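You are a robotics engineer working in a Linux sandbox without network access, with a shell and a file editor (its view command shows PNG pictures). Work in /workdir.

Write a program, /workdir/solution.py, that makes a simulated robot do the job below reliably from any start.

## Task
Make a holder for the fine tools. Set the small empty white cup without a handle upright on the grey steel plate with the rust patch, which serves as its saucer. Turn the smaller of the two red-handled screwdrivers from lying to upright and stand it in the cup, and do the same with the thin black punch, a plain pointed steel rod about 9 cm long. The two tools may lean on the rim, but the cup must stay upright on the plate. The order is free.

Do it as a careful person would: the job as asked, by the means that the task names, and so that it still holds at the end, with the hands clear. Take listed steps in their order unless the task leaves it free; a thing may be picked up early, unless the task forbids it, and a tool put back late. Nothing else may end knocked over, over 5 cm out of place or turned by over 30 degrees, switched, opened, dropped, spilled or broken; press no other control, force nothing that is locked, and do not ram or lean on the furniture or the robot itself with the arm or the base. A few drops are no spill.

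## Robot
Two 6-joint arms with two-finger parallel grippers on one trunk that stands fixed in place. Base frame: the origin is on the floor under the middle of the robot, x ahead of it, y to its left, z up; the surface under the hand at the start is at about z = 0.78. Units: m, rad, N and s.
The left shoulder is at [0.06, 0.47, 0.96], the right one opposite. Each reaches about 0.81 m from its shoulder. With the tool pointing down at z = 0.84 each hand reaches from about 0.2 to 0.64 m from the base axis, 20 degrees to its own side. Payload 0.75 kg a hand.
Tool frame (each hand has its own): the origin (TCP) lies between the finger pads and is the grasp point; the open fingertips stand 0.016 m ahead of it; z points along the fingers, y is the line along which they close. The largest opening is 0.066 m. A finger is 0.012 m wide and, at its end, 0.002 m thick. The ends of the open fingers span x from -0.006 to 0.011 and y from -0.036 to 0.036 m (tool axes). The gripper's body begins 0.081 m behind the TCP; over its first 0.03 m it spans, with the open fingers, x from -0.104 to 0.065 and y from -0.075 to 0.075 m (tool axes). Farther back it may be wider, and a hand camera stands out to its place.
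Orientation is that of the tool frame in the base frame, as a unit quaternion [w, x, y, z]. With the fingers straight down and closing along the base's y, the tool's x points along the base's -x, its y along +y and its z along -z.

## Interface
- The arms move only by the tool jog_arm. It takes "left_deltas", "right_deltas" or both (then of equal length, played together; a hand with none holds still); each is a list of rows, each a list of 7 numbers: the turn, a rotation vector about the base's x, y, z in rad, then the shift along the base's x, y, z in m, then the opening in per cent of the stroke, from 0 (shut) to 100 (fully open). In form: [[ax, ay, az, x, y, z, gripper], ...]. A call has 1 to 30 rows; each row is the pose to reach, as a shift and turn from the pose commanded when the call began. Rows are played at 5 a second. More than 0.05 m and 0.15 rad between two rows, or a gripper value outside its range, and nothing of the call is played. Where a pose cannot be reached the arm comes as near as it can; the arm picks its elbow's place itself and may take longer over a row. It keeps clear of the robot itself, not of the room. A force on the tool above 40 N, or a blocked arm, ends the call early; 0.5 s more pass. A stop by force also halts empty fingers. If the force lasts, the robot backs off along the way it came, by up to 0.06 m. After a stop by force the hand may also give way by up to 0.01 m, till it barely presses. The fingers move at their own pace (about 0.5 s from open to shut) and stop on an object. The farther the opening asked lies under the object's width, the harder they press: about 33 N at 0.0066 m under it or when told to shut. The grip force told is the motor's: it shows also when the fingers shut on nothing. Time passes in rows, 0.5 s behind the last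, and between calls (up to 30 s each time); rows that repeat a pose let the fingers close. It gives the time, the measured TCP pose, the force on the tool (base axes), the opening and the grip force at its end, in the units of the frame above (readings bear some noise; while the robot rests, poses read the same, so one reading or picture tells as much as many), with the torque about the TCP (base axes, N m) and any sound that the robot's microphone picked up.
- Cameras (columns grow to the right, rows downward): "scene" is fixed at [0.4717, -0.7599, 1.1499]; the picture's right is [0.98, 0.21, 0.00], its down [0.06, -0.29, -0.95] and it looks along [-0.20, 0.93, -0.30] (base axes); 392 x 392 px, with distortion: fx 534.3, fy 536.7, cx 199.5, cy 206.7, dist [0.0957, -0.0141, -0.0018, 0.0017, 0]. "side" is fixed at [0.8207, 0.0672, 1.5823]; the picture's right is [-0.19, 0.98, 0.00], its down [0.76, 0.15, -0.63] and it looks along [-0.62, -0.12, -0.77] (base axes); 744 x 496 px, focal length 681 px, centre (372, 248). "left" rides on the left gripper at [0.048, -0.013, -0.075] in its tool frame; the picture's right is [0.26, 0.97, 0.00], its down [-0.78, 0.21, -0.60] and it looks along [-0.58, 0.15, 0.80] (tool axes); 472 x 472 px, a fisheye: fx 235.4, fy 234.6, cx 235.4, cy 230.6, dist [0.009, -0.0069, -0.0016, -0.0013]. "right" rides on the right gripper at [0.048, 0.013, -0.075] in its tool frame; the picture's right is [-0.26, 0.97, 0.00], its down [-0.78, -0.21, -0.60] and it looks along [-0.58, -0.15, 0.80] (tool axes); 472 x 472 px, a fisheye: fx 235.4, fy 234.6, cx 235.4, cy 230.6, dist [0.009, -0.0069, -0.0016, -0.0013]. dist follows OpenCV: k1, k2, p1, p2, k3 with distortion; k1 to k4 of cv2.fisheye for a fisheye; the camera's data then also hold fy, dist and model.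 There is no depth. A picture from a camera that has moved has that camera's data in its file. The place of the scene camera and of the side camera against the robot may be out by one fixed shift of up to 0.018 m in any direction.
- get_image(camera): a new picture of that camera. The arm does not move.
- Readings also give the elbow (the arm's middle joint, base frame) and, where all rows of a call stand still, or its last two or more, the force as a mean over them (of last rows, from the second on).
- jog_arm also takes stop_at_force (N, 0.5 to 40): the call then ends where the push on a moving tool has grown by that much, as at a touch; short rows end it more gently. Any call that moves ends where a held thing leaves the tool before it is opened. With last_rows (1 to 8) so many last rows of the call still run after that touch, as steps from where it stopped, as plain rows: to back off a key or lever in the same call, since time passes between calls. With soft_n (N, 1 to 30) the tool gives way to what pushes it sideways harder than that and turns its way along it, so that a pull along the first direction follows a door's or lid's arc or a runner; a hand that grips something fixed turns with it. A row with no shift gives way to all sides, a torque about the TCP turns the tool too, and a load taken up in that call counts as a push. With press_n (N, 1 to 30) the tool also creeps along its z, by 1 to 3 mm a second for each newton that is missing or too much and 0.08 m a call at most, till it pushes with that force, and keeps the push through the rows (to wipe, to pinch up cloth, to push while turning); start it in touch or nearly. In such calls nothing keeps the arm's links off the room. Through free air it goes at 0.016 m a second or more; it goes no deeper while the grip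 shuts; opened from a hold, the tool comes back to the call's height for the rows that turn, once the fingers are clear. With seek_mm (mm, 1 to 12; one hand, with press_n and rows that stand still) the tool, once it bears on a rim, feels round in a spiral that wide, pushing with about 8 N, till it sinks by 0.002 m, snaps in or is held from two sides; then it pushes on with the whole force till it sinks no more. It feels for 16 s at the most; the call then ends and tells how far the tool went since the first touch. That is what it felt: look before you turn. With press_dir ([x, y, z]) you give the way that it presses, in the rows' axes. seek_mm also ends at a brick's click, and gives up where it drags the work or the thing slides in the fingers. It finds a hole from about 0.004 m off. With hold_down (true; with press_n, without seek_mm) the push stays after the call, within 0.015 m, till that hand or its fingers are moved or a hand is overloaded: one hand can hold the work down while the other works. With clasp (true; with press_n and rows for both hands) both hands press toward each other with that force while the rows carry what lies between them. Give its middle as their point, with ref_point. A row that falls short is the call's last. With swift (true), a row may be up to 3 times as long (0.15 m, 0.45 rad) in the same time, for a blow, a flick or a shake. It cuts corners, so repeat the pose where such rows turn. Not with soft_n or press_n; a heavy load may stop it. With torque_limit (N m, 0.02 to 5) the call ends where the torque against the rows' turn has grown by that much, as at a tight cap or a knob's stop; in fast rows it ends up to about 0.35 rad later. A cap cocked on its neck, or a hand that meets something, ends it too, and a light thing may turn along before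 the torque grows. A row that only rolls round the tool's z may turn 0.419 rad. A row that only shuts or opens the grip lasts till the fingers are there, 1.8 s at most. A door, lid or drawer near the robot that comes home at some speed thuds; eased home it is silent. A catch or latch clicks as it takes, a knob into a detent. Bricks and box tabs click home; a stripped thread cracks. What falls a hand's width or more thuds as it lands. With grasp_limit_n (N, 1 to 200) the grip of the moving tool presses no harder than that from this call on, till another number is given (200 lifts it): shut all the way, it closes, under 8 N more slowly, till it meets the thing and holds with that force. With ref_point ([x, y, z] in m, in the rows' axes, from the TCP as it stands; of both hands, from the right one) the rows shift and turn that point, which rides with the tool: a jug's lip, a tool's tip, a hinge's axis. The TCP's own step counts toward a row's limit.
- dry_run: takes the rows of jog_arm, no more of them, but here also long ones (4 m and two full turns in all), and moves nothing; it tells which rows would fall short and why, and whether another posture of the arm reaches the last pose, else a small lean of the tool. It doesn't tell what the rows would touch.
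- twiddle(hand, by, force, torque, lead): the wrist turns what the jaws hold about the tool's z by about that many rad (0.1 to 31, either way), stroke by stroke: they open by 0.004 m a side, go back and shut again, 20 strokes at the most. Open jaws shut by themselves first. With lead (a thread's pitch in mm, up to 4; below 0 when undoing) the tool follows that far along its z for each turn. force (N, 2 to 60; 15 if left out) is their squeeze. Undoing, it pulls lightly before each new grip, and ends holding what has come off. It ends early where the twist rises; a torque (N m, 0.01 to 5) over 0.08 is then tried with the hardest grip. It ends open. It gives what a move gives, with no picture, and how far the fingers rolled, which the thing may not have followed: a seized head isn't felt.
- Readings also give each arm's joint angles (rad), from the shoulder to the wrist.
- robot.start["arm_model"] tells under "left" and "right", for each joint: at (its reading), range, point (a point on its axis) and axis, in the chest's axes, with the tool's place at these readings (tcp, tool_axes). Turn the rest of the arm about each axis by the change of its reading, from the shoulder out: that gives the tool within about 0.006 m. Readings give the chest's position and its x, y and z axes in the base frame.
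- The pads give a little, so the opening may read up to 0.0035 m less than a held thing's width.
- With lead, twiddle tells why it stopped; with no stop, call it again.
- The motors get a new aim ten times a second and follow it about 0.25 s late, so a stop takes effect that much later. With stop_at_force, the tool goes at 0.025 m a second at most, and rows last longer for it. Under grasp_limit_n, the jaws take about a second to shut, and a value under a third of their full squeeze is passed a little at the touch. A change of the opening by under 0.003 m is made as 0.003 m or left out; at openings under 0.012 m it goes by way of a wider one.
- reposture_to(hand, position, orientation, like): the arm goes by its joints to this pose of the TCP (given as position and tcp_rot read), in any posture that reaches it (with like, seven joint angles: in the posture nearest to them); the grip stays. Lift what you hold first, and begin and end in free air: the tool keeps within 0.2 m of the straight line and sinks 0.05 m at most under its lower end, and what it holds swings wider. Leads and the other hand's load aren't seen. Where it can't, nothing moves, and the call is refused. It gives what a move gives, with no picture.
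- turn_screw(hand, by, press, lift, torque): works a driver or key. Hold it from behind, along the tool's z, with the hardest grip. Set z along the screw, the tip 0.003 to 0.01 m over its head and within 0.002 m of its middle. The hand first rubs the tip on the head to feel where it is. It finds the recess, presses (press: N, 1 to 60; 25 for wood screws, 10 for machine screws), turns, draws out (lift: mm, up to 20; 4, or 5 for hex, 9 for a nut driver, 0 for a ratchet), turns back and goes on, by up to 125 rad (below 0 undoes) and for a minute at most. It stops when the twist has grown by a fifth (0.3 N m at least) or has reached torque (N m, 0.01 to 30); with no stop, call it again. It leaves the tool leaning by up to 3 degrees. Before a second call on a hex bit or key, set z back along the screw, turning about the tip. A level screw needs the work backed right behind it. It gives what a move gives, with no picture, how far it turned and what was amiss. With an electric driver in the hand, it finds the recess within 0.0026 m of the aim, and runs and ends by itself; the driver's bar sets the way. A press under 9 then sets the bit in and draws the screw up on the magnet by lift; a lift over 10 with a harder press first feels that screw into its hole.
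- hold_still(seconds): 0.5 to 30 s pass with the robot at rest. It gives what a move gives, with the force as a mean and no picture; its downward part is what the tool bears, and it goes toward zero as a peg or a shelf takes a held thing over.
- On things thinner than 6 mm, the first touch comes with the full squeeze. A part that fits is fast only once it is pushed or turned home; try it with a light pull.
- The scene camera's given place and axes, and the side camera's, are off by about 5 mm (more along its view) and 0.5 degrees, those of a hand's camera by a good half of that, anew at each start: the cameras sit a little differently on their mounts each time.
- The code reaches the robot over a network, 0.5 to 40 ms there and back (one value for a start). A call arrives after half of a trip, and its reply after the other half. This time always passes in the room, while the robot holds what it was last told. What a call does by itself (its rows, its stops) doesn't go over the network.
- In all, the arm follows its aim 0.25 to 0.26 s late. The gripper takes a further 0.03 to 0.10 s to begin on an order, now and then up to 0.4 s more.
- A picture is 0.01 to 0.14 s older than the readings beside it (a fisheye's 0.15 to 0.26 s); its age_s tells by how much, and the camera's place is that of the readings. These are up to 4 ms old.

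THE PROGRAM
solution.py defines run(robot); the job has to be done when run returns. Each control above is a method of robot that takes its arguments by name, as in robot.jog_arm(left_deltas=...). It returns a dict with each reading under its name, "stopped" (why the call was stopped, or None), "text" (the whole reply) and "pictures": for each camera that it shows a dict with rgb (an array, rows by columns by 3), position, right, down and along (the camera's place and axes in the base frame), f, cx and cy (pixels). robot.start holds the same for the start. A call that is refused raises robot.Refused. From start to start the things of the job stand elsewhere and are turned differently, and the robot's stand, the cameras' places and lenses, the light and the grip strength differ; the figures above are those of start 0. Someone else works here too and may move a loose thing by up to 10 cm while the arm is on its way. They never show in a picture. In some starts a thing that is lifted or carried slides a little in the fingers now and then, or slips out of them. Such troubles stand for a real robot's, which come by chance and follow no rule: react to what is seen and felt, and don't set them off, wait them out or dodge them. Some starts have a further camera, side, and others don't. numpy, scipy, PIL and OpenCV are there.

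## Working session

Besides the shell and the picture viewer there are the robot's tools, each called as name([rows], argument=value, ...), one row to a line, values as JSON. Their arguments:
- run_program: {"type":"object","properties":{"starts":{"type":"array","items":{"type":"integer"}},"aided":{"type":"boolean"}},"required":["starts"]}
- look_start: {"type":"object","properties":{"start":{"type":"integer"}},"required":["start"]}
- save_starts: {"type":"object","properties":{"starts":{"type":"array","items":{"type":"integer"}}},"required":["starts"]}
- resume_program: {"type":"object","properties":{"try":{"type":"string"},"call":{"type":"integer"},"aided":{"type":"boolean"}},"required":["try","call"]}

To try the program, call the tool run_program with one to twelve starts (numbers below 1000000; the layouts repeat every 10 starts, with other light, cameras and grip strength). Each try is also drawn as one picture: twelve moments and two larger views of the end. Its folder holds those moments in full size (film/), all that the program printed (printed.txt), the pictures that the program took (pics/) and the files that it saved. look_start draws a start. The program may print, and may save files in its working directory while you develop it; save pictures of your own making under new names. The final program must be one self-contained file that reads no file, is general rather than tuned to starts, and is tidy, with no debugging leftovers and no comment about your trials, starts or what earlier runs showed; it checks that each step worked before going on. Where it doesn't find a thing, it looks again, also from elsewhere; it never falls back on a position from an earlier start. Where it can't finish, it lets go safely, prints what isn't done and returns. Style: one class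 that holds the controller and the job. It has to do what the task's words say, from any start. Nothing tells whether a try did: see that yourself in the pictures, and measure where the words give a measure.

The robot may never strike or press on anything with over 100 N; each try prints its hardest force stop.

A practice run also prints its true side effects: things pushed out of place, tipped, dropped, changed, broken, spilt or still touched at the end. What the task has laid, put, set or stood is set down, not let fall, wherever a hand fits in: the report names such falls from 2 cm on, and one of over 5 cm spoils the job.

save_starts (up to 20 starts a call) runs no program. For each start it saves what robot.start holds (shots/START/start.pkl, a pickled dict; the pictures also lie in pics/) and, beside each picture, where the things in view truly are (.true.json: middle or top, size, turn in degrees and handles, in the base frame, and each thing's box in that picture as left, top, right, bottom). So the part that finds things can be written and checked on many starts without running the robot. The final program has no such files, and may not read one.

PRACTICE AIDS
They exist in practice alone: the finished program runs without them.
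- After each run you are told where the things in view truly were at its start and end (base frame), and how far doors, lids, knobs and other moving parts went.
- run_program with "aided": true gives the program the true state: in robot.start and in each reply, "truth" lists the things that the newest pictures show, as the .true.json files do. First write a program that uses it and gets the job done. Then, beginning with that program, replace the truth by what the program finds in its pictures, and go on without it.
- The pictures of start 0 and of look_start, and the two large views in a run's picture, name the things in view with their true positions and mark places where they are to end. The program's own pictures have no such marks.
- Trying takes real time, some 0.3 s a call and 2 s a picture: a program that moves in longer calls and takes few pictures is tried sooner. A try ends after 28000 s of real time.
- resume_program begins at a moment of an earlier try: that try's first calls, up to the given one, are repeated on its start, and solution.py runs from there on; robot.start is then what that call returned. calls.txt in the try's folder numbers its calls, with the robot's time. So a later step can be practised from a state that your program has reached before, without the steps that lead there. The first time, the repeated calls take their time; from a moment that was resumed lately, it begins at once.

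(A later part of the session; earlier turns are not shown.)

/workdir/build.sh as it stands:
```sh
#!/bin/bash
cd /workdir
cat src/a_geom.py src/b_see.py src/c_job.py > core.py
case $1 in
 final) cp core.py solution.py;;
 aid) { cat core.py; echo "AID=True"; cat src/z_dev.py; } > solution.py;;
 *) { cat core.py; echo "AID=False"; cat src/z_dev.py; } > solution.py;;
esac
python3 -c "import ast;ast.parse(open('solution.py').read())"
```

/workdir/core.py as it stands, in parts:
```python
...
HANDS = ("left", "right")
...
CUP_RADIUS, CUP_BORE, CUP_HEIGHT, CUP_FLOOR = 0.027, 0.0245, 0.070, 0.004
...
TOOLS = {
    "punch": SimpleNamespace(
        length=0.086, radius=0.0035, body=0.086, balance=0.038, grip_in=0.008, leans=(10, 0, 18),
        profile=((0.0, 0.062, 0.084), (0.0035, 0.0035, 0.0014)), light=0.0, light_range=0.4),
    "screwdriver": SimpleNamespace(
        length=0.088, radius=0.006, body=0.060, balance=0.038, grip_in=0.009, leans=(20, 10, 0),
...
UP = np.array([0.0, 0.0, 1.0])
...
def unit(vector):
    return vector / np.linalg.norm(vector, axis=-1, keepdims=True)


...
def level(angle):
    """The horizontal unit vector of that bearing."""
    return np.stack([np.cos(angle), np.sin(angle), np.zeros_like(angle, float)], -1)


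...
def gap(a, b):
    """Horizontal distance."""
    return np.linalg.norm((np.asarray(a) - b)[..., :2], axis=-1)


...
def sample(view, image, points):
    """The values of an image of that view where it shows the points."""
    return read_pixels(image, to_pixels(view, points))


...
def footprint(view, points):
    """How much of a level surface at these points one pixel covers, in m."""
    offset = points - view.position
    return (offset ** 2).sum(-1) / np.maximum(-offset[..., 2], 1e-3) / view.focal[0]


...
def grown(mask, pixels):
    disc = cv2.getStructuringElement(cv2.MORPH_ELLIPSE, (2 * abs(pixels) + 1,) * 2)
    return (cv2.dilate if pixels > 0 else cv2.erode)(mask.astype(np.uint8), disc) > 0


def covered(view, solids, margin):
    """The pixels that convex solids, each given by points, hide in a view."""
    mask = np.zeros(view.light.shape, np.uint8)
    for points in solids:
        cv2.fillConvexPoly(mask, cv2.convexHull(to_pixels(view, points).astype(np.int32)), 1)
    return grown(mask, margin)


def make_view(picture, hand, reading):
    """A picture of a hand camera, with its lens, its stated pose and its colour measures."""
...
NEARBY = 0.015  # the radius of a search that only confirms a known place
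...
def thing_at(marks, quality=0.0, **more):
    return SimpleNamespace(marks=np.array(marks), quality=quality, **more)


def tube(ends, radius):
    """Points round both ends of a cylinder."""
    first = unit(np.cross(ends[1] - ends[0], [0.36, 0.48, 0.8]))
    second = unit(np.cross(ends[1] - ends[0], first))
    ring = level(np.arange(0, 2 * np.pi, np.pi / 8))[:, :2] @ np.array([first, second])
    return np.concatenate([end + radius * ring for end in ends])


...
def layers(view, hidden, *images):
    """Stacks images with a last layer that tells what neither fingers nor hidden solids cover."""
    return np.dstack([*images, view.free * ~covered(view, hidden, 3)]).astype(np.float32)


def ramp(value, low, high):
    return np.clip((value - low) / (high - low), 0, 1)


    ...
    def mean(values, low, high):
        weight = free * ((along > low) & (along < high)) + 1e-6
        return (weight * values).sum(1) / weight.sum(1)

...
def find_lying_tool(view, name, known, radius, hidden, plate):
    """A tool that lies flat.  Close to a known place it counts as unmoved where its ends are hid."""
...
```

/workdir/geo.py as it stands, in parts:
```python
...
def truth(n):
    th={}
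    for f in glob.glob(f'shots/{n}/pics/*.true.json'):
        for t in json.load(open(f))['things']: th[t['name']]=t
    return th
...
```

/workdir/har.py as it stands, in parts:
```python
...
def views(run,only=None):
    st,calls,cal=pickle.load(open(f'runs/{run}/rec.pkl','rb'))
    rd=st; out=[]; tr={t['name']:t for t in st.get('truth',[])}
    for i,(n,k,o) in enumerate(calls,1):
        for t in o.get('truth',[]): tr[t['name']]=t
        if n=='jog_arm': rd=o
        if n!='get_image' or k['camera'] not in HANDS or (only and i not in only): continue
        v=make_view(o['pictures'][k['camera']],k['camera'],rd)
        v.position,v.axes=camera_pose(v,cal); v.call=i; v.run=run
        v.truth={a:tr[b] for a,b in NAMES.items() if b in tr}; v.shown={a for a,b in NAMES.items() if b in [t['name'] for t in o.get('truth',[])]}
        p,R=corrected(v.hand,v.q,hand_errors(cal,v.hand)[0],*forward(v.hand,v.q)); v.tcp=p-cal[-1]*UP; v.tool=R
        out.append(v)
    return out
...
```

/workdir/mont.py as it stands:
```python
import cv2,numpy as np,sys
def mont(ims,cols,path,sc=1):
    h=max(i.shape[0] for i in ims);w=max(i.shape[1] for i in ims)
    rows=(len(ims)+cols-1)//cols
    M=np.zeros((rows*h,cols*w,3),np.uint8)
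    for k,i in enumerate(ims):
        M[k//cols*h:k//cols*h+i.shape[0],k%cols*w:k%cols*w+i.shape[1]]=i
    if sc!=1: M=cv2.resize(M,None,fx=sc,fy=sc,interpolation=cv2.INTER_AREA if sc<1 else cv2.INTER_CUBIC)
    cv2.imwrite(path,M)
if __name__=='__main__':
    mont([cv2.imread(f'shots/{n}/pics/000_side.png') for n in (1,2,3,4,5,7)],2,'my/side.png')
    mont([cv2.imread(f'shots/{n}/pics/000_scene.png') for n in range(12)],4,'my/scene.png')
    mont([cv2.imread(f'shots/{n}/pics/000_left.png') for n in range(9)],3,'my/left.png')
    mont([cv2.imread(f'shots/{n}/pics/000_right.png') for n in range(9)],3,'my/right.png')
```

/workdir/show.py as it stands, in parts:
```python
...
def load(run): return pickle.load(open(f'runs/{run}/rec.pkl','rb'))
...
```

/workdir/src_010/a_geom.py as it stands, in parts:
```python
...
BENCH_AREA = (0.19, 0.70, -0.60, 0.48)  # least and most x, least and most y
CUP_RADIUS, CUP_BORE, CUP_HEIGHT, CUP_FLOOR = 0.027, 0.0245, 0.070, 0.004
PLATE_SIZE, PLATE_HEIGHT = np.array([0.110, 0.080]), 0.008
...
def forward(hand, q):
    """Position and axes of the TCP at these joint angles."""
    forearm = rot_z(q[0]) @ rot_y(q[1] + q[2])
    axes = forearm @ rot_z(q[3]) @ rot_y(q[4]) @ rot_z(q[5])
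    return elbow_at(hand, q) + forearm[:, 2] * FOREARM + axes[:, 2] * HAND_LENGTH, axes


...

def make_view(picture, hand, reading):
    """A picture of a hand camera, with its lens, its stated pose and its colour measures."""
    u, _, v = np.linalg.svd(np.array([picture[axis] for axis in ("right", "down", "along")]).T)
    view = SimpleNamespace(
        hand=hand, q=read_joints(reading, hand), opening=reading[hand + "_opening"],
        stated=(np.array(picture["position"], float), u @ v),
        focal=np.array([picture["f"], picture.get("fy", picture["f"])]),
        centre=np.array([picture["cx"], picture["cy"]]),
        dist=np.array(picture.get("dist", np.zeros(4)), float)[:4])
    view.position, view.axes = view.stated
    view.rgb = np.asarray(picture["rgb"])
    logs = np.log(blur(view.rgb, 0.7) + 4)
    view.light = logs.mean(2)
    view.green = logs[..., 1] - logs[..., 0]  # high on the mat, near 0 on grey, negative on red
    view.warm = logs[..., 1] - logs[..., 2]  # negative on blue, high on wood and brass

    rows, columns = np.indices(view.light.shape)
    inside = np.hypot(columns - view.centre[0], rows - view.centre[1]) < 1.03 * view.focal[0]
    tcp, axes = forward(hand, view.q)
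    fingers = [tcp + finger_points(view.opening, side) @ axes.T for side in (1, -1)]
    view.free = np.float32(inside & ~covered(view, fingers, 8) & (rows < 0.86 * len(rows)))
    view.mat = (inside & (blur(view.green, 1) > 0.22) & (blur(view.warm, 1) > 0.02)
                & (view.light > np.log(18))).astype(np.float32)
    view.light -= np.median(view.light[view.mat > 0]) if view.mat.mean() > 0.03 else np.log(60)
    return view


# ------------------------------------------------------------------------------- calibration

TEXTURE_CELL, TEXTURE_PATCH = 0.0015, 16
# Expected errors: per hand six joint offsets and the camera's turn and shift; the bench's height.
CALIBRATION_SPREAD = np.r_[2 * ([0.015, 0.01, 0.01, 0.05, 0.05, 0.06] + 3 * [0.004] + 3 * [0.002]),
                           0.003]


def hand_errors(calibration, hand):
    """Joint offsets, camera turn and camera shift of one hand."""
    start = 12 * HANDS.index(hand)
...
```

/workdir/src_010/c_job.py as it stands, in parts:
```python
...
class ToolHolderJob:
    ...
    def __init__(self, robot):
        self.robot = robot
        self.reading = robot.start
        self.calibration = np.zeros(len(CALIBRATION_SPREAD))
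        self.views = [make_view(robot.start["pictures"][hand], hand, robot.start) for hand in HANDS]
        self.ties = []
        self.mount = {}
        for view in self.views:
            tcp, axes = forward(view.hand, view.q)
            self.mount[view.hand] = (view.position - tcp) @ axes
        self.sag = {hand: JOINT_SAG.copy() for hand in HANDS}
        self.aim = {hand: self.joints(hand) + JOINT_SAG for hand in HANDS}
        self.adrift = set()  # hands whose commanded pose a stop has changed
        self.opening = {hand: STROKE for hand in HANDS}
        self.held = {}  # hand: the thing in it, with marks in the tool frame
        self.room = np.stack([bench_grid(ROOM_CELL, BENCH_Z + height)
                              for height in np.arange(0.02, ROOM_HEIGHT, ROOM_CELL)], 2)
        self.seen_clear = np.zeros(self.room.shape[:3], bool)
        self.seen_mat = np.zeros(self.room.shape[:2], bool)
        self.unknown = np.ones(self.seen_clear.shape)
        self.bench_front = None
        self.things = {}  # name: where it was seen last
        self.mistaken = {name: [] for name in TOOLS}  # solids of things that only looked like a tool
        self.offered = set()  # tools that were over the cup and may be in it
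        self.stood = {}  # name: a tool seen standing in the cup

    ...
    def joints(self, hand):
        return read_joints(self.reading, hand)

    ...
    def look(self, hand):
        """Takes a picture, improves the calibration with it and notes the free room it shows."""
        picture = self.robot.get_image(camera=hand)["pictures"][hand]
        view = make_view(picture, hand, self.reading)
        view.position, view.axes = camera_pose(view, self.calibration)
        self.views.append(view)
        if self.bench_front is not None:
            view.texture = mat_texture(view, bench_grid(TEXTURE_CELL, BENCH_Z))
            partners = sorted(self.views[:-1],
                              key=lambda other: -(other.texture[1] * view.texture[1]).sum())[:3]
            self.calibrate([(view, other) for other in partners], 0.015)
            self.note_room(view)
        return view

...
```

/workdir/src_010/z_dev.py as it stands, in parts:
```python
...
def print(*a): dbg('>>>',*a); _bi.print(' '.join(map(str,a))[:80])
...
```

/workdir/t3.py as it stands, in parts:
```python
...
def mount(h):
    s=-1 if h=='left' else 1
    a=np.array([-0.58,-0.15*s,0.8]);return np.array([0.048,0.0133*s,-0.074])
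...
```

View /workdir/my/v.png

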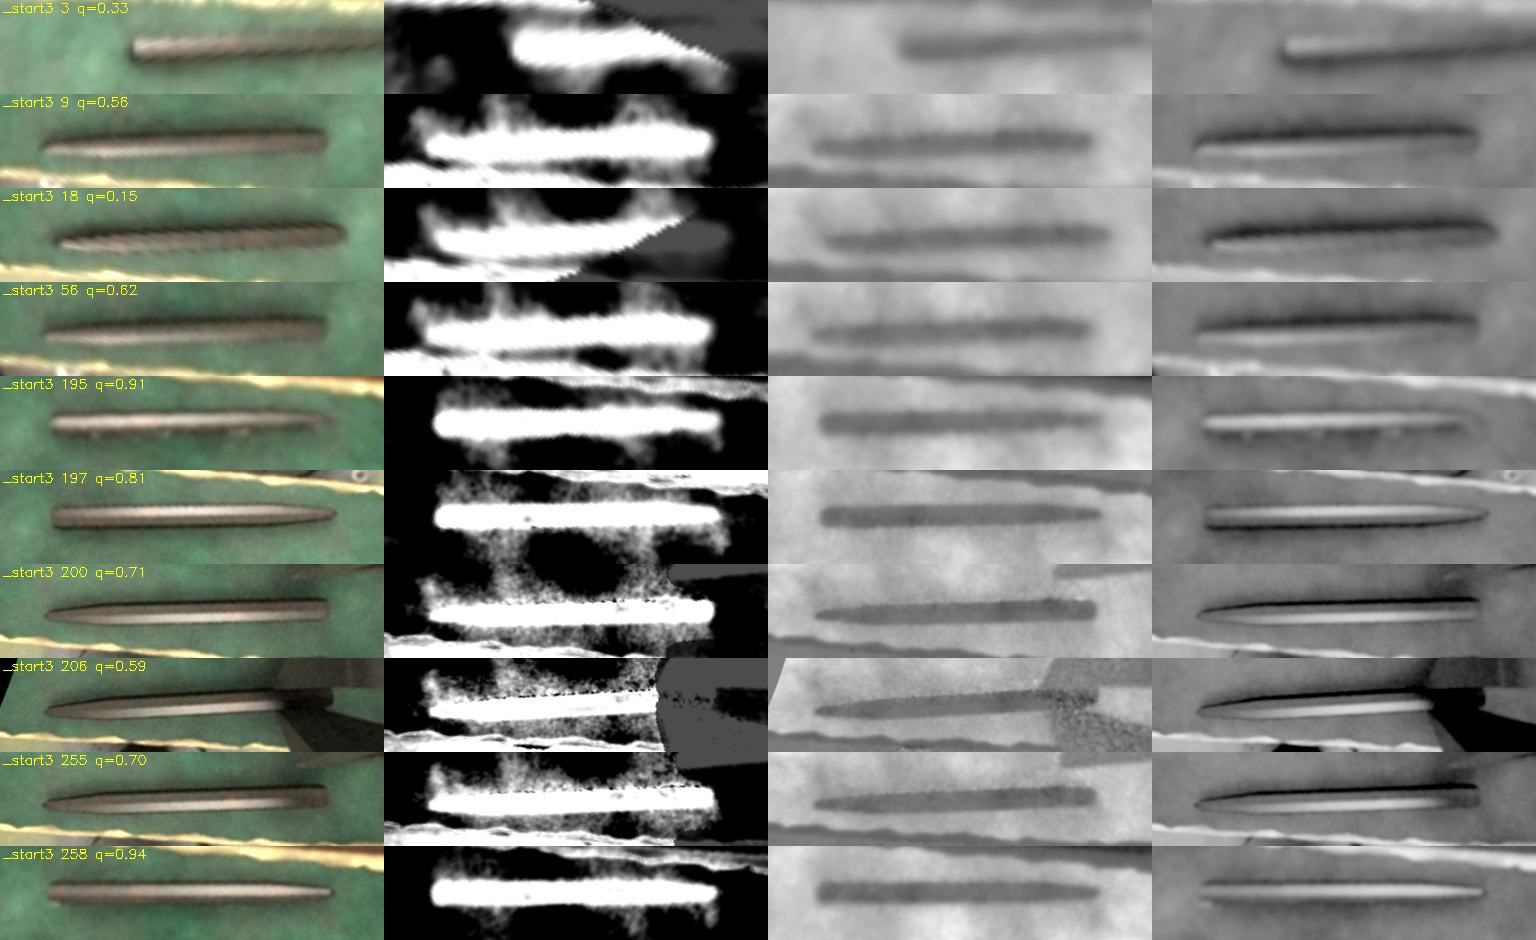

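```bash
cd /workdir && ls runs | tr '\n' ' ' && cat > t27.py <<'E'
from har import *
import sys
from multiprocessing import Pool
def one(run):
    try: V=views(run)
    except Exception as e: return []
    out=[]
    for hand in HANDS:
        W=[v for v in V if v.hand==hand and v.call<=18]
        mg=np.median(np.concatenate([v.green[v.mat>0] for v in W])); mw=np.median(np.concatenate([v.warm[v.mat>0] for v in W]))
        P=[];C=[];F=[];S=[]
        for v in V:
            if v.hand!=hand: continue
            im=np.dstack([v.green,v.warm,v.light,v.free]).astype(np.float32)
            for name,L in (('punch',P),('screwdriver',S)):
                t=v.truth.get(name)
                if t and name in v.shown and t['centre'][2]<0.787 and t['tilt']<3:
                    c=np.array(t['centre']); 
                    if footprint(v,c)<0.0011:
                        k=thing_at([c-level(np.radians(t['yaw']))*0.043,c+level(np.radians(t['yaw']))*0.043])
                        f=find_lying_tool(v,name,k,0.02,[],None)
                        if f and f.quality>0.5:
                            s=sample(v,im,np.linspace(*f.marks,20)[3:12]); 
                            if s[:,3].min()>0.9: L.append(s.mean(0)[:3])
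            if v.call<=18:
                fm=(v.free==0)&(np.hypot(*(np.indices(v.light.shape)-236))<200)
                fm=grown(fm,-14)&(v.rgb.mean(2)<70)&(v.rgb.mean(2)>25)&(v.green<0.15)
                F.append([np.median(v.green[fm]),np.median(v.warm[fm])])
        f=lambda L: np.median(L,0).round(2).tolist() if L else None
        out.append((run,hand,round(float(mg),2),round(float(mw),2),'fing',f(F),'punch',f(P),'sd',f(S)))
    return out
if __name__=='__main__':
    cv2.setNumThreads(1)
    for r in sum(Pool(2).map(one,[r for r in sorted(os.listdir('runs')) if r.startswith(tuple(sys.argv[1:]))]),[]): print(*r)
E
python3 t27.py 009 010 007 2>&1 | sed 's/\.[0-9]*0000[0-9]*/&/' | python3 -c "
import sys,re
for l in sys.stdin: print(re.sub(r'(\d\.\d\d)\d+',r'\1',l),end='')"
```

```text
002_start0 003_start0 003_start19 003_start7 004_start0 005_start1 005_start2 005_start3 005_start4 005_start5 006_start0 007_start11 007_start12 007_start13 007_start14 007_start6 007_start7 007_start8 007_start9 008_start0 008_start12 008_start6 008_start8 009_start0 009_start11 009_start12 009_start2 009_start6 009_start8 010_start0 010_start1 010_start3 010_start4 010_start5 010_start6 010_start7 010_start9 007_start11 left 0.37 0.22 fing [-0.00, 0.07] punch None sd [-0.95, 0.07, 0.15]
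007_start11 right 0.38 0.2 fing [0.00, 0.05] punch [-0.02, 0.07, 0.05] sd None
007_start12 left 0.37 0.23 fing [0.0, 0.10] punch [-0.02, 0.10, -0.12] sd [-0.97, 0.09, 0.18]
007_start12 right 0.38 0.25 fing [-0.0, 0.10] punch [-0.05, 0.12, -0.10] sd None
007_start13 left 0.4 0.2 fing [0.00, 0.05] punch [-0.02, 0.05, 0.07] sd [-0.98, 0.05, 0.15]
007_start13 right 0.41 0.21 fing [0.02, 0.07] punch None sd None
007_start14 left 0.38 0.24 fing [-0.0, 0.10] punch None sd [-0.94, 0.10, 0.15]
007_start14 right 0.39 0.23 fing [0.02, 0.10] punch [-0.01, 0.11, -0.10] sd None
007_start6 left 0.38 0.24 fing [-0.00, 0.10] punch [-0.05, 0.10, 0.05] sd [-1.02, 0.10, 0.21]
007_start6 right 0.41 0.22 fing [0.02, 0.09] punch None sd None
007_start7 left 0.41 0.21 fing [0.02, 0.07] punch [-0.00, 0.07, 0.17] sd [-0.93, 0.07, 0.12]
007_start7 right 0.35 0.26 fing [-0.03, 0.14] punch None sd None
007_start8 left 0.44 0.18 fing [0.07, 0.02] punch None sd [-0.86, 0.05, 0.23]
007_start8 right 0.46 0.17 fing [0.10, 0.03] punch [0.05, 0.07, -0.15] sd [-0.99, 0.03, 0.15]
007_start9 left 0.41 0.21 fing [0.02, 0.07] punch None sd [-0.86, 0.07, 0.21]
007_start9 right 0.43 0.2 fing [0.05, 0.05] punch [0.01, 0.07, 0.05] sd None
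009_start0 left 0.39 0.21 fing [0.01, 0.05] punch None sd [-0.93, 0.05, 0.18]
009_start0 right 0.37 0.22 fing [-0.00, 0.07] punch [-0.05, 0.09, -0.00] sd None
009_start11 left 0.37 0.22 fing [-0.00, 0.07] punch None sd [-1.0, 0.07, 0.17]
009_start11 right 0.38 0.2 fing [0.00, 0.05] punch [-0.03, 0.07, -0.03] sd None
009_start12 left 0.37 0.23 fing [0.0, 0.10] punch None sd [-0.92, 0.09, 0.36]
009_start12 right 0.38 0.25 fing [-0.0, 0.10] punch [-0.05, 0.10, 0.17] sd None
009_start2 left 0.41 0.2 fing [0.03, 0.05] punch None sd [-0.85, 0.07, 0.21]
009_start2 right 0.38 0.22 fing [0.0, 0.09] punch [-0.03, 0.10, 0.02] sd None
009_start6 left 0.38 0.24 fing [-0.00, 0.10] punch [-0.05, 0.11, -0.00] sd [-0.99, 0.10, 0.15]
009_start6 right 0.41 0.22 fing [0.02, 0.09] punch None sd None
009_start8 left 0.44 0.18 fing [0.07, 0.02] punch None sd [-0.88, 0.05, 0.18]
009_start8 right 0.46 0.17 fing [0.10, 0.03] punch [0.05, 0.07, -0.17] sd None
010_start0 left 0.39 0.21 fing [0.01, 0.05] punch None sd [-0.93, 0.07, 0.17]
010_start0 right 0.37 0.22 fing [-0.00, 0.07] punch [-0.05, 0.09, -0.02] sd None
010_start1 left 0.39 0.23 fing [0.00, 0.07] punch None sd [-0.94, 0.09, 0.15]
010_start1 right 0.37 0.25 fing [-0.01, 0.10] punch [-0.07, 0.12, 0.00] sd None
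010_start3 left 0.37 0.25 fing [-0.02, 0.10] punch [-0.05, 0.12, 0.0] sd [-1.07, 0.11, 0.17]
010_start3 right 0.36 0.25 fing [-0.02, 0.10] punch None sd None
010_start4 left 0.37 0.23 fing [-0.01, 0.09] punch [-0.05, 0.11, -0.17] sd [-1.01, 0.09, 0.23]
010_start4 right 0.37 0.22 fing [0.0, 0.09] punch [-0.03, 0.10, -0.07] sd None
010_start5 left 0.34 0.28 fing [-0.05, 0.14] punch [-0.09, 0.15, -0.07] sd [-1.01, 0.14, 0.18]
010_start5 right 0.35 0.25 fing [-0.01, 0.12] punch None sd None
010_start6 left 0.38 0.24 fing [-0.00, 0.10] punch [-0.05, 0.11, -0.02] sd [-0.97, 0.10, 0.25]
010_start6 right 0.41 0.22 fing [0.02, 0.09] punch None sd [-1.0, 0.07, 0.21]
010_start7 left 0.41 0.21 fing [0.02, 0.07] punch [-0.01, 0.07, 0.17] sd [-0.95, 0.07, 0.12]
010_start7 right 0.35 0.26 fing [-0.03, 0.14] punch None sd None
010_start9 left 0.41 0.21 fing [0.02, 0.07] punch None sd [-0.95, 0.07, 0.15]
010_start9 right 0.43 0.2 fing [0.05, 0.05] punch [0.00, 0.07, 0.03] sd None
```

```bash
cd /workdir && cat > bench.py <<'E'
# benchmark of the lying tool finder: true quality / flips by range, false qualities
from har import *
import sys
from multiprocessing import Pool
RUNS=[r for r in sorted(os.listdir('runs')) if r.startswith(('007','008','009','010','005'))]
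def known(c): return thing_at([c,c])
def one(run):
    out=[]; V=views(run); seen=set()
    FC=pickle.load(open('my/false.pkl','rb')) if os.path.exists('my/false.pkl') else None
    if run=='010_start3': V=[v for v in V if v.call<265]
    for v in V:
        cup=v.truth.get('cup'); hid=[tube(np.array(cup['centre'])+np.outer([-1,1],0.035*UP),CUP_RADIUS)] if cup else []
        for name in TOOLS:
            t=v.truth.get(name); c=t and np.array(t['centre'])
            if FC is None:
                if v.call>18 and v.call%3: continue
                h=hid+([tube(c+np.outer([-1,1],0.045*level(np.radians(t['yaw']))),0.012)] if t else [])
                for _ in range(2):
                    f=find_lying_tool(v,name,None,0.0,h,None)
                    if not f or f.quality<0.3 or not t or gap(f.marks.mean(0),c)<0.03: break
                    out.append((run,v.call,name,f.marks.mean(0))); h=h+[tube(f.marks,0.008)]
                continue
            for r,call,n,p in FC:
                if (r,call,n)==(run,v.call,name):
                    f=find_lying_tool(v,name,known(p),0.02,hid,None)
                    out.append((name,'false',f.quality if f else 0,footprint(v,p),run,v.call,p[:2].round(2).tolist()))
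            if not t or name not in v.shown or c[2]>0.7875 or t['tilt']>3: continue
            way=-level(np.radians(t['yaw'])); ends=c+np.outer(np.linspace(-1,1,7),way*0.047)
            fr=sample(v,v.free*~covered(v,hid,3).astype(bool),ends)>0.5
            if footprint(v,c)>0.0022: continue
            if fr.all():
                f=find_lying_tool(v,name,known(c),0.02,hid,None)
                q=f.quality if f else 0
                flip=bool(f and unit(f.marks[1]-f.marks[0])@way<0)
                out.append((name,'true',q,footprint(v,c),run,v.call,flip,f and 1000*(f.marks.mean(0)-c)@way))
            elif fr[2:].all() and footprint(v,c)<0.0008:
                f=find_lying_tool(v,name,thing_at(c+np.outer([-.5,.5],way*TOOLS[name].length)),NEARBY,hid,None)
                out.append((name,'near',f.quality,footprint(v,c),run,v.call))
    return out
if __name__=='__main__':
    cv2.setNumThreads(1); new=not os.path.exists('my/false.pkl')
    R=sum(Pool(2).map(one,RUNS,1),[])
    if new: pickle.dump(R,open('my/false.pkl','wb')); print(len(R)); sys.exit()
    pickle.dump(R,open('my/bench.pkl','wb'))
    for name in TOOLS:
        for lo,hi in ((0,0.0007),(0.0007,0.0011),(0.0011,0.0016),(0.0016,0.003)):
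            T=[r for r in R if r[:2]==(name,'true') and lo<r[3]<=hi]; F=sorted([r for r in R if r[:2]==(name,'false') and lo<r[3]<=hi],key=lambda r:-r[2])
            if not T: continue
            T.sort(key=lambda r:r[2])
            print(name,hi,'n',len(T),'q',np.percentile([r[2] for r in T],[2,10,25,50,90]).round(2),'flips',sum(r[6] for r in T),'along',np.percentile([r[7] for r in T if r[7] is not None and not r[6]],[5,50,95]).round(1),'| false n',len(F),[round(float(r[2]),2) for r in F[:6]])
            if len(sys.argv)>1:
                print('    low',[(r[4][2:3]+r[4][9:],r[5],round(float(r[2]),2)) for r in T[:5]],'flip',[(r[4][2:3]+r[4][9:],r[5]) for r in T if r[6]][:6])
                print('    false',[(r[4][2:3]+r[4][9:],r[5],r[6]) for r in F[:4]])
        N=sorted([r for r in R if r[:2]==(name,'near')],key=lambda r:r[2]); print(name,'near n',len(N),np.percentile([r[2] for r in N],[2,10,25,50,90]).round(2))
E
rm -f my/false.pkl; time python3 bench.py
```

```text
795
real	4m52.162s
user	9m21.663s
sys	0m11.621s
```

```bash
cd /workdir && time python3 bench.py v
```

```text
punch 0.0007 n 81 q [0.7  0.77 0.81 0.87 0.96] flips 8 along [-4.5 -0.5  7.5] | false n 5 [0.4, 0.36, 0.34, 0.33, 0.32]
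    low [('03', 263, 0.66), ('03', 255, 0.7), ('03', 217, 0.71), ('03', 200, 0.71), ('03', 235, 0.72)] flip [('03', 263), ('03', 255), ('03', 217), ('03', 200), ('03', 252), ('713', 47)]
    false [('90', 198, [0.4, 0.23]), ('712', 120, [0.46, 0.24]), ('90', 537, [0.4, 0.24]), ('80', 249, [0.41, 0.24])]
punch 0.0011 n 20 q [0.8  0.83 0.87 0.93 0.96] flips 0 along [-2.  -0.2  0.9] | false n 11 [0.62, 0.57, 0.53, 0.52, 0.49, 0.45]
    low [('88', 131, 0.79), ('712', 164, 0.83), ('88', 75, 0.83), ('88', 129, 0.85), ('88', 176, 0.86)] flip []
    false [('80', 174, [0.42, 0.15]), ('90', 360, [0.4, 0.23]), ('90', 201, [0.45, 0.21]), ('76', 81, [0.41, -0.14])]
punch 0.0016 n 91 q [0.53 0.58 0.86 0.93 0.95] flips 15 along [-5.5 -0.7  1.6] | false n 172 [0.65, 0.65, 0.64, 0.64, 0.63, 0.62]
    low [('03', 162, 0.51), ('03', 47, 0.52), ('03', 142, 0.53), ('03', 90, 0.53), ('03', 122, 0.54)] flip [('03', 162), ('03', 71), ('03', 9), ('03', 182), ('03', 151), ('53', 9)]
    false [('714', 114, [0.58, -0.11]), ('90', 387, [0.44, 0.14]), ('01', 9, [0.46, 0.13]), ('812', 5, [0.46, 0.22])]
punch 0.003 n 33 q [0.28 0.46 0.49 0.77 0.93] flips 7 along [-4.5 -0.2  2.2] | false n 538 [0.85, 0.84, 0.84, 0.83, 0.83, 0.83]
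    low [('79', 31, 0.0), ('03', 185, 0.44), ('03', 165, 0.44), ('03', 145, 0.46), ('03', 107, 0.46)] flip [('03', 185), ('03', 165), ('03', 145), ('03', 107), ('03', 50), ('03', 93)]
    false [('88', 273, [0.59, -0.42]), ('78', 102, [0.59, -0.41]), ('88', 267, [0.59, -0.44]), ('86', 16, [0.41, 0.2])]
punch near n 44 [0.64 0.89 0.92 0.94 0.97]
screwdriver 0.0007 n 94 q [0.64 0.68 0.72 0.92 0.94] flips 0 along [-3.3  2.  15.1] | false n 0 []
    low [('06', 169, 0.63), ('00', 79, 0.64), ('06', 210, 0.64), ('713', 72, 0.65), ('06', 125, 0.66)] flip []
    false []
screwdriver 0.0011 n 42 q [0.   0.86 0.88 0.94 0.96] flips 1 along [-4.   1.8  2.8] | false n 0 []
    low [('90', 176, 0.0), ('90', 263, 0.0), ('90', 459, 0.0), ('86', 94, 0.39), ('90', 201, 0.86)] flip [('86', 94)]
    false []
screwdriver 0.0016 n 116 q [0.75 0.91 0.92 0.94 0.95] flips 0 along [-3.8  1.7  3.3] | false n 0 []
    low [('90', 415, 0.0), ('03', 79, 0.71), ('98', 3, 0.73), ('86', 3, 0.8), ('06', 3, 0.8)] flip []
    false []
screwdriver 0.003 n 64 q [0.81 0.91 0.94 0.96 0.97] flips 0 along [-1.8  0.6  2.7] | false n 2 [0.78, 0.46]
    low [('714', 3, 0.79), ('04', 3, 0.81), ('54', 3, 0.81), ('04', 122, 0.86), ('51', 9, 0.88)] flip []
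    false [('98', 87, [0.45, -0.04]), ('90', 174, [0.69, 0.15])]
screwdriver near n 35 [0.82 0.85 0.87 0.89 0.94]
real	1m49.733s
user	3m25.641s
sys	0m6.849s
```

```bash
cd /workdir && cat > t28.py <<'E'
from har import *
import sys
for run in [r for r in sorted(os.listdir('runs')) if r.startswith(('007','010'))]:
    st,calls,cal=pickle.load(open(f'runs/{run}/rec.pkl','rb')); V=views(run,range(1,60)); o=[]
    for hand in HANDS:
        s=make_view(st['pictures'][hand],hand,st)
        W=[v for v in V if v.hand==hand and v.call<=18]
        m=lambda W,a: np.median(np.concatenate([getattr(v,a)[v.mat>0] for v in W]))
        per=[m([v],'green') for v in V if v.hand==hand]
        o+=[f"{hand[0]} start {m([s],'green'):.3f} {m([s],'warm'):.3f} share {s.mat.mean():.2f} survey {m(W,'green'):.3f} {m(W,'warm'):.3f} per {min(per):.2f}..{max(per):.2f}"]
    print(run[4:],*o)
E
python3 t28.py
```

```text
start11 l start 0.357 0.216 share 0.20 survey 0.372 0.218 per 0.36..0.40 r start 0.383 0.198 share 0.32 survey 0.384 0.197 per 0.31..0.41
start12 l start 0.365 0.223 share 0.15 survey 0.368 0.226 per 0.36..0.38 r start 0.366 0.246 share 0.22 survey 0.378 0.247 per 0.32..0.40
start13 l start 0.383 0.195 share 0.18 survey 0.399 0.198 per 0.32..0.43 r start 0.391 0.212 share 0.28 survey 0.407 0.215 per 0.36..0.44
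start14 l start 0.370 0.243 share 0.17 survey 0.381 0.242 per 0.37..0.39 r start 0.401 0.229 share 0.22 survey 0.393 0.225 per 0.35..0.43
start6 l start 0.371 0.236 share 0.22 survey 0.381 0.240 per 0.31..0.40 r start 0.405 0.220 share 0.30 survey 0.413 0.223 per 0.37..0.44
start7 l start 0.387 0.204 share 0.21 survey 0.408 0.211 per 0.33..0.44 r start 0.342 0.260 share 0.22 survey 0.350 0.262 per 0.32..0.37
start8 l start 0.435 0.178 share 0.25 survey 0.445 0.181 per 0.43..0.47 r start 0.446 0.171 share 0.32 survey 0.459 0.174 per 0.40..0.50
start9 l start 0.390 0.203 share 0.23 survey 0.410 0.210 per 0.40..0.44 r start 0.423 0.199 share 0.26 survey 0.432 0.200 per 0.37..0.48
start0 l start 0.378 0.204 share 0.19 survey 0.392 0.206 per 0.37..0.42 r start 0.366 0.216 share 0.30 survey 0.375 0.220 per 0.33..0.42
start1 l start 0.367 0.219 share 0.21 survey 0.388 0.227 per 0.37..0.41 r start 0.360 0.251 share 0.20 survey 0.369 0.251 per 0.30..0.40
start3 l start 0.350 0.248 share 0.21 survey 0.370 0.255 per 0.36..0.40 r start 0.351 0.246 share 0.23 survey 0.359 0.247 per 0.32..0.38
start4 l start 0.367 0.235 share 0.19 survey 0.371 0.233 per 0.37..0.38 r start 0.380 0.224 share 0.27 survey 0.374 0.224 per 0.33..0.40
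start5 l start 0.338 0.278 share 0.18 survey 0.344 0.281 per 0.30..0.36 r start 0.341 0.252 share 0.20 survey 0.355 0.254 per 0.33..0.41
start6 l start 0.371 0.236 share 0.22 survey 0.381 0.240 per 0.31..0.40 r start 0.405 0.220 share 0.30 survey 0.413 0.223 per 0.38..0.44
start7 l start 0.387 0.204 share 0.21 survey 0.408 0.211 per 0.33..0.44 r start 0.342 0.260 share 0.22 survey 0.350 0.262 per 0.31..0.37
start9 l start 0.390 0.203 share 0.23 survey 0.410 0.210 per 0.39..0.44 r start 0.423 0.199 share 0.26 survey 0.433 0.200 per 0.37..0.49
```

```bash
cd /workdir && python3 - <<'E'
import re
p='src/a_geom.py'; s=open(p).read()
s=s.replace('''def make_view(picture, hand, reading):
''','''def make_view(picture, hand, reading, cast=(0.0, 0.0)):
''')
s=s.replace('''    view.green = logs[..., 1] - logs[..., 0]  # high on the mat, near 0 on grey, negative on red
    view.warm = logs[..., 1] - logs[..., 2]  # negative on blue, high on wood and brass
''','''    view.green = logs[..., 1] - logs[..., 0] - cast[0]  # high on the mat, 0 on grey, low on red
    view.warm = logs[..., 1] - logs[..., 2] - cast[1]  # negative on blue, high on wood and brass
''')
s=s.replace('''    return view


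# ------------------------------------------------------------------------------- calibration
''','''    return view


def colour_cast(view):
    """By how much a camera's two colour measures are off, judged by the mat."""
    if view.mat.mean() < 0.05:
        return 0.0, 0.0
    return [float(np.median(measure[view.mat > 0])) - usual
            for measure, usual in zip((view.green, view.warm), MAT_COLOUR)]


# ------------------------------------------------------------------------------- calibration
''')
s=s.replace('''CUP_RADIUS, CUP_BORE, CUP_HEIGHT''','''MAT_COLOUR = (0.375, 0.222)  # the logs of green over red and of green over blue
CUP_RADIUS, CUP_BORE, CUP_HEIGHT''',1)
open(p,'w').write(s)
p='src/c_job.py'; s=open(p).read()
s=s.replace('''        self.views = [make_view(robot.start["pictures"][hand], hand, robot.start) for hand in HANDS]
        self.ties = []
        self.mount = {}
        for view in self.views:
            tcp, axes = forward(view.hand, view.q)
            self.mount[view.hand] = (view.position - tcp) @ axes
''','''        self.views, self.ties, self.cast, self.mount = [], [], {}, {}
        for hand in HANDS:
            picture = robot.start["pictures"][hand]
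            self.cast[hand] = colour_cast(make_view(picture, hand, robot.start))
            self.views.append(make_view(picture, hand, robot.start, self.cast[hand]))
            tcp, axes = forward(hand, self.joints(hand))
            self.mount[hand] = (self.views[-1].position - tcp) @ axes
''')
s=s.replace("view = make_view(picture, hand, self.reading)","view = make_view(picture, hand, self.reading, self.cast[hand])")
open(p,'w').write(s)
p='har.py'; s=open(p).read()
s=s.replace("    for i,(n,k,o) in enumerate(calls,1):\n        for t in o.get","    cast={h:colour_cast(make_view(st['pictures'][h],h,st)) for h in HANDS}\n    for i,(n,k,o) in enumerate(calls,1):\n        for t in o.get",1)
s=s.replace("k['camera'],rd)","k['camera'],rd,cast[k['camera']])")
open(p,'w').write(s)
p='bench.py'; s=open(p).read()
s=s.replace("for name in TOOLS:","for name in os.environ.get('T','punch').split():")
s=s.replace("from har import *","import core,os\nexec(open(os.environ['X']).read(),core.__dict__) if 'X' in os.environ else 0\nfrom har import *")
open(p,'w').write(s)
E
./build.sh dev; time python3 bench.py
cat > x1.py <<'E'
def tool_image(view, name, hidden):
    grey = ramp(np.abs(view.green + 0.02), 0.24, 0.1) * ramp(np.abs(view.warm - 0.1), 0.3, 0.18)
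    if name == "punch":
        anywhere = grey * ramp(view.light, 0.95, 0.65)
        body = anywhere * ramp(view.green, 0.16, 0.06)
    else:
        body = ramp(view.green, -0.15, -0.55) * ramp(view.warm + 0.3 * view.green, 0.2, 0.05)
        anywhere = np.maximum(body, grey * ramp(view.light, 0.1, 0.4))
    return layers(view, hidden, view.green / 0.15, view.warm / 0.15, view.light / 0.4,
                  body, anywhere)
E
X=x1.py python3 bench.py
```

```text
punch 0.0007 n 81 q [0.78 0.8  0.84 0.94 0.96] flips 9 along [-4.4 -0.5  6.8] | false n 5 [0.4, 0.36, 0.34, 0.33, 0.3]
punch 0.0011 n 20 q [0.85 0.91 0.94 0.95 0.96] flips 0 along [-2.1 -0.2  0.9] | false n 11 [0.62, 0.56, 0.52, 0.52, 0.49, 0.45]
punch 0.0016 n 91 q [0.72 0.76 0.91 0.94 0.96] flips 14 along [-5.5 -0.8  1.5] | false n 172 [0.67, 0.65, 0.64, 0.64, 0.64, 0.63]
punch 0.003 n 33 q [0.32 0.63 0.66 0.89 0.92] flips 7 along [-4.6 -0.5  2.6] | false n 538 [0.84, 0.83, 0.83, 0.83, 0.82, 0.82]
punch near n 44 [0.82 0.9  0.94 0.96 0.97]
punch 0.0007 n 81 q [0.79 0.82 0.85 0.94 0.96] flips 5 along [-4.4 -0.3  7.4] | false n 5 [0.41, 0.35, 0.32, 0.32, 0.31]
punch 0.0011 n 20 q [0.9  0.93 0.94 0.95 0.96] flips 0 along [-2.1 -0.4  0.8] | false n 11 [0.62, 0.59, 0.54, 0.54, 0.5, 0.48]
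punch 0.0016 n 91 q [0.8  0.91 0.93 0.94 0.96] flips 3 along [-5.4 -0.7  1.5] | false n 172 [0.71, 0.7, 0.69, 0.67, 0.66, 0.65]
punch 0.003 n 33 q [0.32 0.68 0.89 0.91 0.94] flips 0 along [-4.6 -0.9  2. ] | false n 538 [0.83, 0.83, 0.83, 0.83, 0.82, 0.82]
punch near n 44 [0.89 0.93 0.94 0.96 0.97]
real	1m34.023s
user	2m56.713s
sys	0m5.491s
```

```bash
cd /workdir && cat > x2.py <<'E'
def tool_image(view, name, hidden):
    grey = ramp(np.abs(view.green + 0.02), 0.24, 0.1) * ramp(np.abs(view.warm - 0.1), 0.3, 0.18)
    if name == "punch":
        anywhere = grey * ramp(view.light, 0.95, 0.65) * ramp(view.green, 0.2, 0.06)
        body = anywhere * ramp(view.green, 0.16, 0.06)
    else:
        body = ramp(view.green, -0.15, -0.55) * ramp(view.warm + 0.3 * view.green, 0.2, 0.05)
        anywhere = np.maximum(body, grey * ramp(view.light, 0.1, 0.4))
    return layers(view, hidden, view.green / 0.15, view.warm / 0.15, view.light / 0.4,
                  body, anywhere)
E
X=x2.py python3 bench.py v
cat > x3.py <<'E'
def tool_image(view, name, hidden):
    grey = ramp(np.abs(view.green + 0.02), 0.24, 0.1) * ramp(np.abs(view.warm - 0.1), 0.3, 0.18)
    if name == "punch":
        body = anywhere = grey * ramp(view.light, 0.95, 0.65) * ramp(view.green, 0.18, 0.06)
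    else:
        body = ramp(view.green, -0.15, -0.55) * ramp(view.warm + 0.3 * view.green, 0.2, 0.05)
        anywhere = np.maximum(body, grey * ramp(view.light, 0.1, 0.4))
    return layers(view, hidden, view.green / 0.15, view.warm / 0.15, view.light / 0.4,
                  body, anywhere)
E
X=x3.py python3 bench.py v
```

```text
punch 0.0007 n 81 q [0.78 0.81 0.83 0.93 0.96] flips 4 along [-4.4 -0.6  6.2] | false n 5 [0.41, 0.34, 0.31, 0.31, 0.31]
    low [('06', 44, 0.76), ('86', 44, 0.78), ('96', 52, 0.78), ('76', 49, 0.78), ('92', 64, 0.79)] flip [('714', 48), ('04', 44), ('04', 77), ('714', 56)]
    false [('90', 198, [0.4, 0.23]), ('712', 120, [0.46, 0.24]), ('52', 60, [0.46, 0.23]), ('80', 249, [0.41, 0.24])]
punch 0.0011 n 20 q [0.88 0.9  0.91 0.94 0.96] flips 0 along [-1.9 -0.4  0.6] | false n 11 [0.61, 0.58, 0.55, 0.55, 0.52, 0.51]
    low [('88', 131, 0.88), ('712', 164, 0.89), ('88', 75, 0.9), ('88', 176, 0.9), ('712', 148, 0.91)] flip []
    false [('90', 360, [0.4, 0.23]), ('80', 174, [0.42, 0.15]), ('90', 201, [0.45, 0.21]), ('90', 363, [0.44, 0.21])]
punch 0.0016 n 91 q [0.79 0.86 0.9  0.94 0.95] flips 2 along [-4.8 -0.7  1.6] | false n 172 [0.73, 0.72, 0.71, 0.69, 0.69, 0.67]
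    low [('912', 7, 0.68), ('812', 7, 0.77), ('712', 7, 0.8), ('90', 7, 0.84), ('00', 7, 0.84)] flip [('812', 7), ('712', 7)]
    false [('55', 5, [0.4, 0.28]), ('812', 5, [0.46, 0.22]), ('05', 5, [0.4, 0.29]), ('712', 5, [0.46, 0.23])]
punch 0.003 n 33 q [0.31 0.64 0.83 0.87 0.92] flips 0 along [-4.1 -1.   2. ] | false n 538 [0.83, 0.83, 0.83, 0.83, 0.82, 0.82]
    low [('79', 31, 0.0), ('92', 5, 0.49), ('92', 14, 0.63), ('52', 5, 0.64), ('712', 14, 0.65)] flip []
    false [('53', 9, [0.41, 0.24]), ('05', 9, [0.41, 0.29]), ('51', 9, [0.41, 0.24]), ('03', 171, [0.41, 0.23])]
punch near n 44 [0.89 0.92 0.93 0.95 0.97]
punch 0.0007 n 81 q [0.78 0.81 0.82 0.93 0.96] flips 5 along [-4.4 -0.6  6.7] | false n 5 [0.38, 0.35, 0.32, 0.3, 0.29]
    low [('06', 44, 0.76), ('86', 44, 0.78), ('96', 52, 0.78), ('76', 49, 0.78), ('88', 80, 0.78)] flip [('714', 48), ('04', 44), ('04', 77), ('03', 263), ('714', 56)]
    false [('90', 198, [0.4, 0.23]), ('712', 120, [0.46, 0.24]), ('80', 249, [0.41, 0.24]), ('90', 537, [0.4, 0.24])]
punch 0.0011 n 20 q [0.86 0.88 0.91 0.93 0.96] flips 0 along [-1.9 -0.5  0.7] | false n 11 [0.6, 0.55, 0.54, 0.53, 0.5, 0.5]
    low [('712', 164, 0.86), ('88', 131, 0.87), ('712', 148, 0.88), ('88', 75, 0.89), ('88', 176, 0.9)] flip []
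    false [('90', 360, [0.4, 0.23]), ('90', 201, [0.45, 0.21]), ('90', 363, [0.44, 0.21]), ('80', 174, [0.42, 0.15])]
punch 0.0016 n 91 q [0.79 0.84 0.89 0.93 0.95] flips 3 along [-4.9 -0.8  1.5] | false n 172 [0.71, 0.71, 0.69, 0.69, 0.68, 0.67]
    low [('912', 7, 0.67), ('812', 7, 0.77), ('712', 7, 0.8), ('90', 7, 0.82), ('00', 7, 0.83)] flip [('812', 7), ('712', 7), ('03', 162)]
    false [('55', 5, [0.4, 0.28]), ('812', 5, [0.46, 0.22]), ('05', 5, [0.4, 0.29]), ('712', 5, [0.46, 0.23])]
punch 0.003 n 33 q [0.31 0.64 0.81 0.85 0.89] flips 0 along [-4.8 -0.6  2. ] | false n 538 [0.83, 0.83, 0.82, 0.82, 0.81, 0.81]
    low [('79', 31, 0.0), ('92', 5, 0.48), ('92', 14, 0.62), ('52', 5, 0.63), ('712', 14, 0.65)] flip []
    false [('53', 9, [0.41, 0.24]), ('05', 9, [0.41, 0.29]), ('03', 171, [0.41, 0.23]), ('51', 9, [0.41, 0.24])]
punch near n 44 [0.89 0.92 0.93 0.95 0.97]
```

```bash
cd /workdir && python3 - <<'E'
p='src/b_see.py'; s=open(p).read()
s=s.replace('''        body = anywhere = grey * ramp(view.light, 0.95, 0.65)
''','''        anywhere = grey * ramp(view.light, 0.95, 0.65)
        body = anywhere * ramp(view.green, 0.16, 0.06)
''')
open(p,'w').write(s)
E
./build.sh dev
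grep -E ">>>|approach|grip|hover|update_held|find_held_tool|aim_at|update cup|!!" runs/010_start6/dbg.txt | awk '/approach screwdriver/{f=1} f' | cut -c1-200 | head -80
```

```text
86 approach screwdriver ('left', 1, 20) 9.8945
92 grip ('left', 0.0) 0.0104 33.0
99 hover ('left', 'screwdriver') -30 9.7516 tilt 66.0
      find_held_tool [] (0.92, [[-0.0041, -0.0002, 0.0098], [0.0778, 0.0007, 0.042]])
101 update_held screwdriver 0.0024 mid [ 0.3504 -0.1937  0.9364] truth [0.346, -0.194, 0.937] d [-4.4 -0.3  0.6]
101 update cup 0.0017 truth [0.341, -0.191, 0.823]
101 aim_at_cup ('left', 'screwdriver') 9.7516 foot [ 0.0093 -0.0041  0.035 ]
      find_held_tool [] (0.92, [[-0.0036, -0.0002, 0.0099], [0.0776, 0.0007, 0.0437]])
103 update_held screwdriver 0.0018 mid [ 0.3521 -0.1976  0.8986] truth [0.348, -0.197, 0.899] d [-4.1  0.6  0.4]
103 update cup 0.0011 truth [0.341, -0.191, 0.823]
>>> stand_tool: the screwdriver did not go into the cup
109 grip ('left', 0.026000000000000002) 0.0264 0.0
113 update cup 0.0013 truth [0.341, -0.191, 0.823]
115 update cup 0.0004 truth [0.341, -0.191, 0.823]
117 update cup 0.0038 truth [0.341, -0.191, 0.823]
127 approach screwdriver ('left', 1, 20) 10.1935
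133 grip ('left', 0.0) 0.0104 32.7
138 hover ('left', 'screwdriver') 30 9.2251 tilt 74.0
      find_held_tool [] (0.95, [[-0.0058, 0.0003, 0.0084], [0.0749, 0.0008, 0.0435]])
140 update_held screwdriver 0.005 mid [ 0.3529 -0.1932  0.9338] truth [0.347, -0.195, 0.933] d [-5.9 -1.8 -0.8]
140 update cup 0.0044 truth [0.341, -0.191, 0.823]
142 hover ('left', 'screwdriver', [30]) 30 9.7664 tilt 71.0
      find_held_tool [] (0.96, [[-0.0057, 0.0003, 0.0082], [0.0737, 0.0008, 0.0462]])
143 update_held screwdriver 0.003 mid [ 0.3529 -0.1827  0.9352] truth [0.347, -0.184, 0.935] d [-5.9 -1.3 -0.2]
143 update cup 0.0005 truth [0.341, -0.191, 0.823]
143 aim_at_cup ('left', 'screwdriver') 9.7664 foot [0.0148 0.0031 0.0337]
      find_held_tool [] (0.95, [[-0.0057, 0.0003, 0.0083], [0.0744, 0.0008, 0.0447]])
145 update_held screwdriver 0.0016 mid [ 0.3529 -0.1815  0.8955] truth [0.347, -0.184, 0.895] d [-5.9 -2.5 -0.5]
145 update cup 0.0003 truth [0.341, -0.191, 0.823]
      find_held_tool [] (0.89, [[-0.0055, 0.0003, 0.0084], [0.0746, 0.0008, 0.0449]])
147 update_held screwdriver 0.0003 mid [ 0.3537 -0.1849  0.8502] truth [0.348, -0.186, 0.849] d [-5.7 -1.1 -1.2]
147 update cup 0.0008 truth [0.341, -0.191, 0.823]
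>>> stand_tool: the screwdriver did not go into the cup
153 grip ('left', 0.026000000000000002) 0.0264 0.0
157 update cup 0.0014 truth [0.341, -0.191, 0.823]
159 update cup 0.0014 truth [0.341, -0.191, 0.823]
161 update cup 0.0007 truth [0.341, -0.191, 0.823]
171 approach screwdriver ('left', 1, 20) 9.5089
177 grip ('left', 0.0) 0.0104 33.3
182 hover ('left', 'screwdriver') 30 9.3156 tilt 66.0
      find_held_tool [] (0.94, [[-0.0058, -0.0, 0.0086], [0.0768, -0.0009, 0.039]])
184 update_held screwdriver 0.0002 mid [ 0.3554 -0.1854  0.9367] truth [0.349, -0.186, 0.938] d [-6.4 -0.6  1.3]
184 update cup 0.0009 truth [0.341, -0.191, 0.823]
184 aim_at_cup ('left', 'screwdriver') 9.3156 foot [0.0108 0.004  0.0348]
      find_held_tool [] (0.96, [[-0.0058, -0.0, 0.0087], [0.077, -0.0009, 0.0385]])
186 update_held screwdriver 0.0005 mid [ 0.3568 -0.1874  0.8969] truth [0.351, -0.188, 0.897] d [-5.8 -0.6  0.1]
186 update cup 0.0004 truth [0.341, -0.191, 0.823]
      find_held_tool [] (0.94, [[-0.0058, -0.0, 0.0086], [0.0769, -0.0009, 0.0389]])
188 update_held screwdriver 0.0004 mid [ 0.3554 -0.1867  0.8479] truth [0.349, -0.188, 0.848] d [-6.4 -1.3  0.1]
188 update cup 0.0014 truth [0.341, -0.191, 0.823]
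>>> stand_tool: the screwdriver did not go into the cup
194 grip ('left', 0.026000000000000002) 0.0264 0.0
198 update cup 0.0016 truth [0.341, -0.191, 0.823]
200 update cup 0.0007 truth [0.341, -0.191, 0.823]
202 update cup 0.0027 truth [0.341, -0.191, 0.823]
212 approach screwdriver ('left', 1, 20) 10.1339
217 grip ('left', 0.0) 0.0104 33.1
224 hover ('left', 'screwdriver') -30 9.8336 tilt 74.0
      find_held_tool [] (0.99, [[-0.0071, 0.0007, 0.0092], [0.0767, 0.0, 0.0361]])
226 update_held screwdriver 0.0037 mid [ 0.3527 -0.1828  0.9322] truth [0.347, -0.184, 0.933] d [-5.7 -1.2  0.8]
226 update cup 0.003 truth [0.341, -0.191, 0.823]
226 aim_at_cup ('left', 'screwdriver') 9.8336 foot [0.011  0.005  0.0302]
      find_held_tool [] (0.96, [[-0.007, 0.0007, 0.0092], [0.0766, 0.0, 0.0365]])
228 update_held screwdriver 0.0004 mid [ 0.3523 -0.1828  0.8904] truth [0.347, -0.184, 0.891] d [-5.3 -1.2  0.6]
228 update cup 0.0005 truth [0.341, -0.191, 0.823]
      find_held_tool [] (-0.0, [[-0.0073, 0.0007, 0.0131], [0.0788, 0.0, -0.0054]])
230 update_held screwdriver inf mid [ 0.3521 -0.1831  0.8359] truth [0.346, -0.184, 0.836] d [-6.1 -0.9  0.1]
230 update cup 0.0004 truth [0.341, -0.191, 0.823]
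231 grip ('left', 0.026000000000000002) 0.0264 0.0
236 update cup 0.0007 truth [0.341, -0.191, 0.823]
238 update cup 0.0004 truth [0.341, -0.191, 0.823]
240 update cup 0.0017 truth [0.341, -0.191, 0.823]
>>> Done: the cup is on the plate and both tools stand in it.
```

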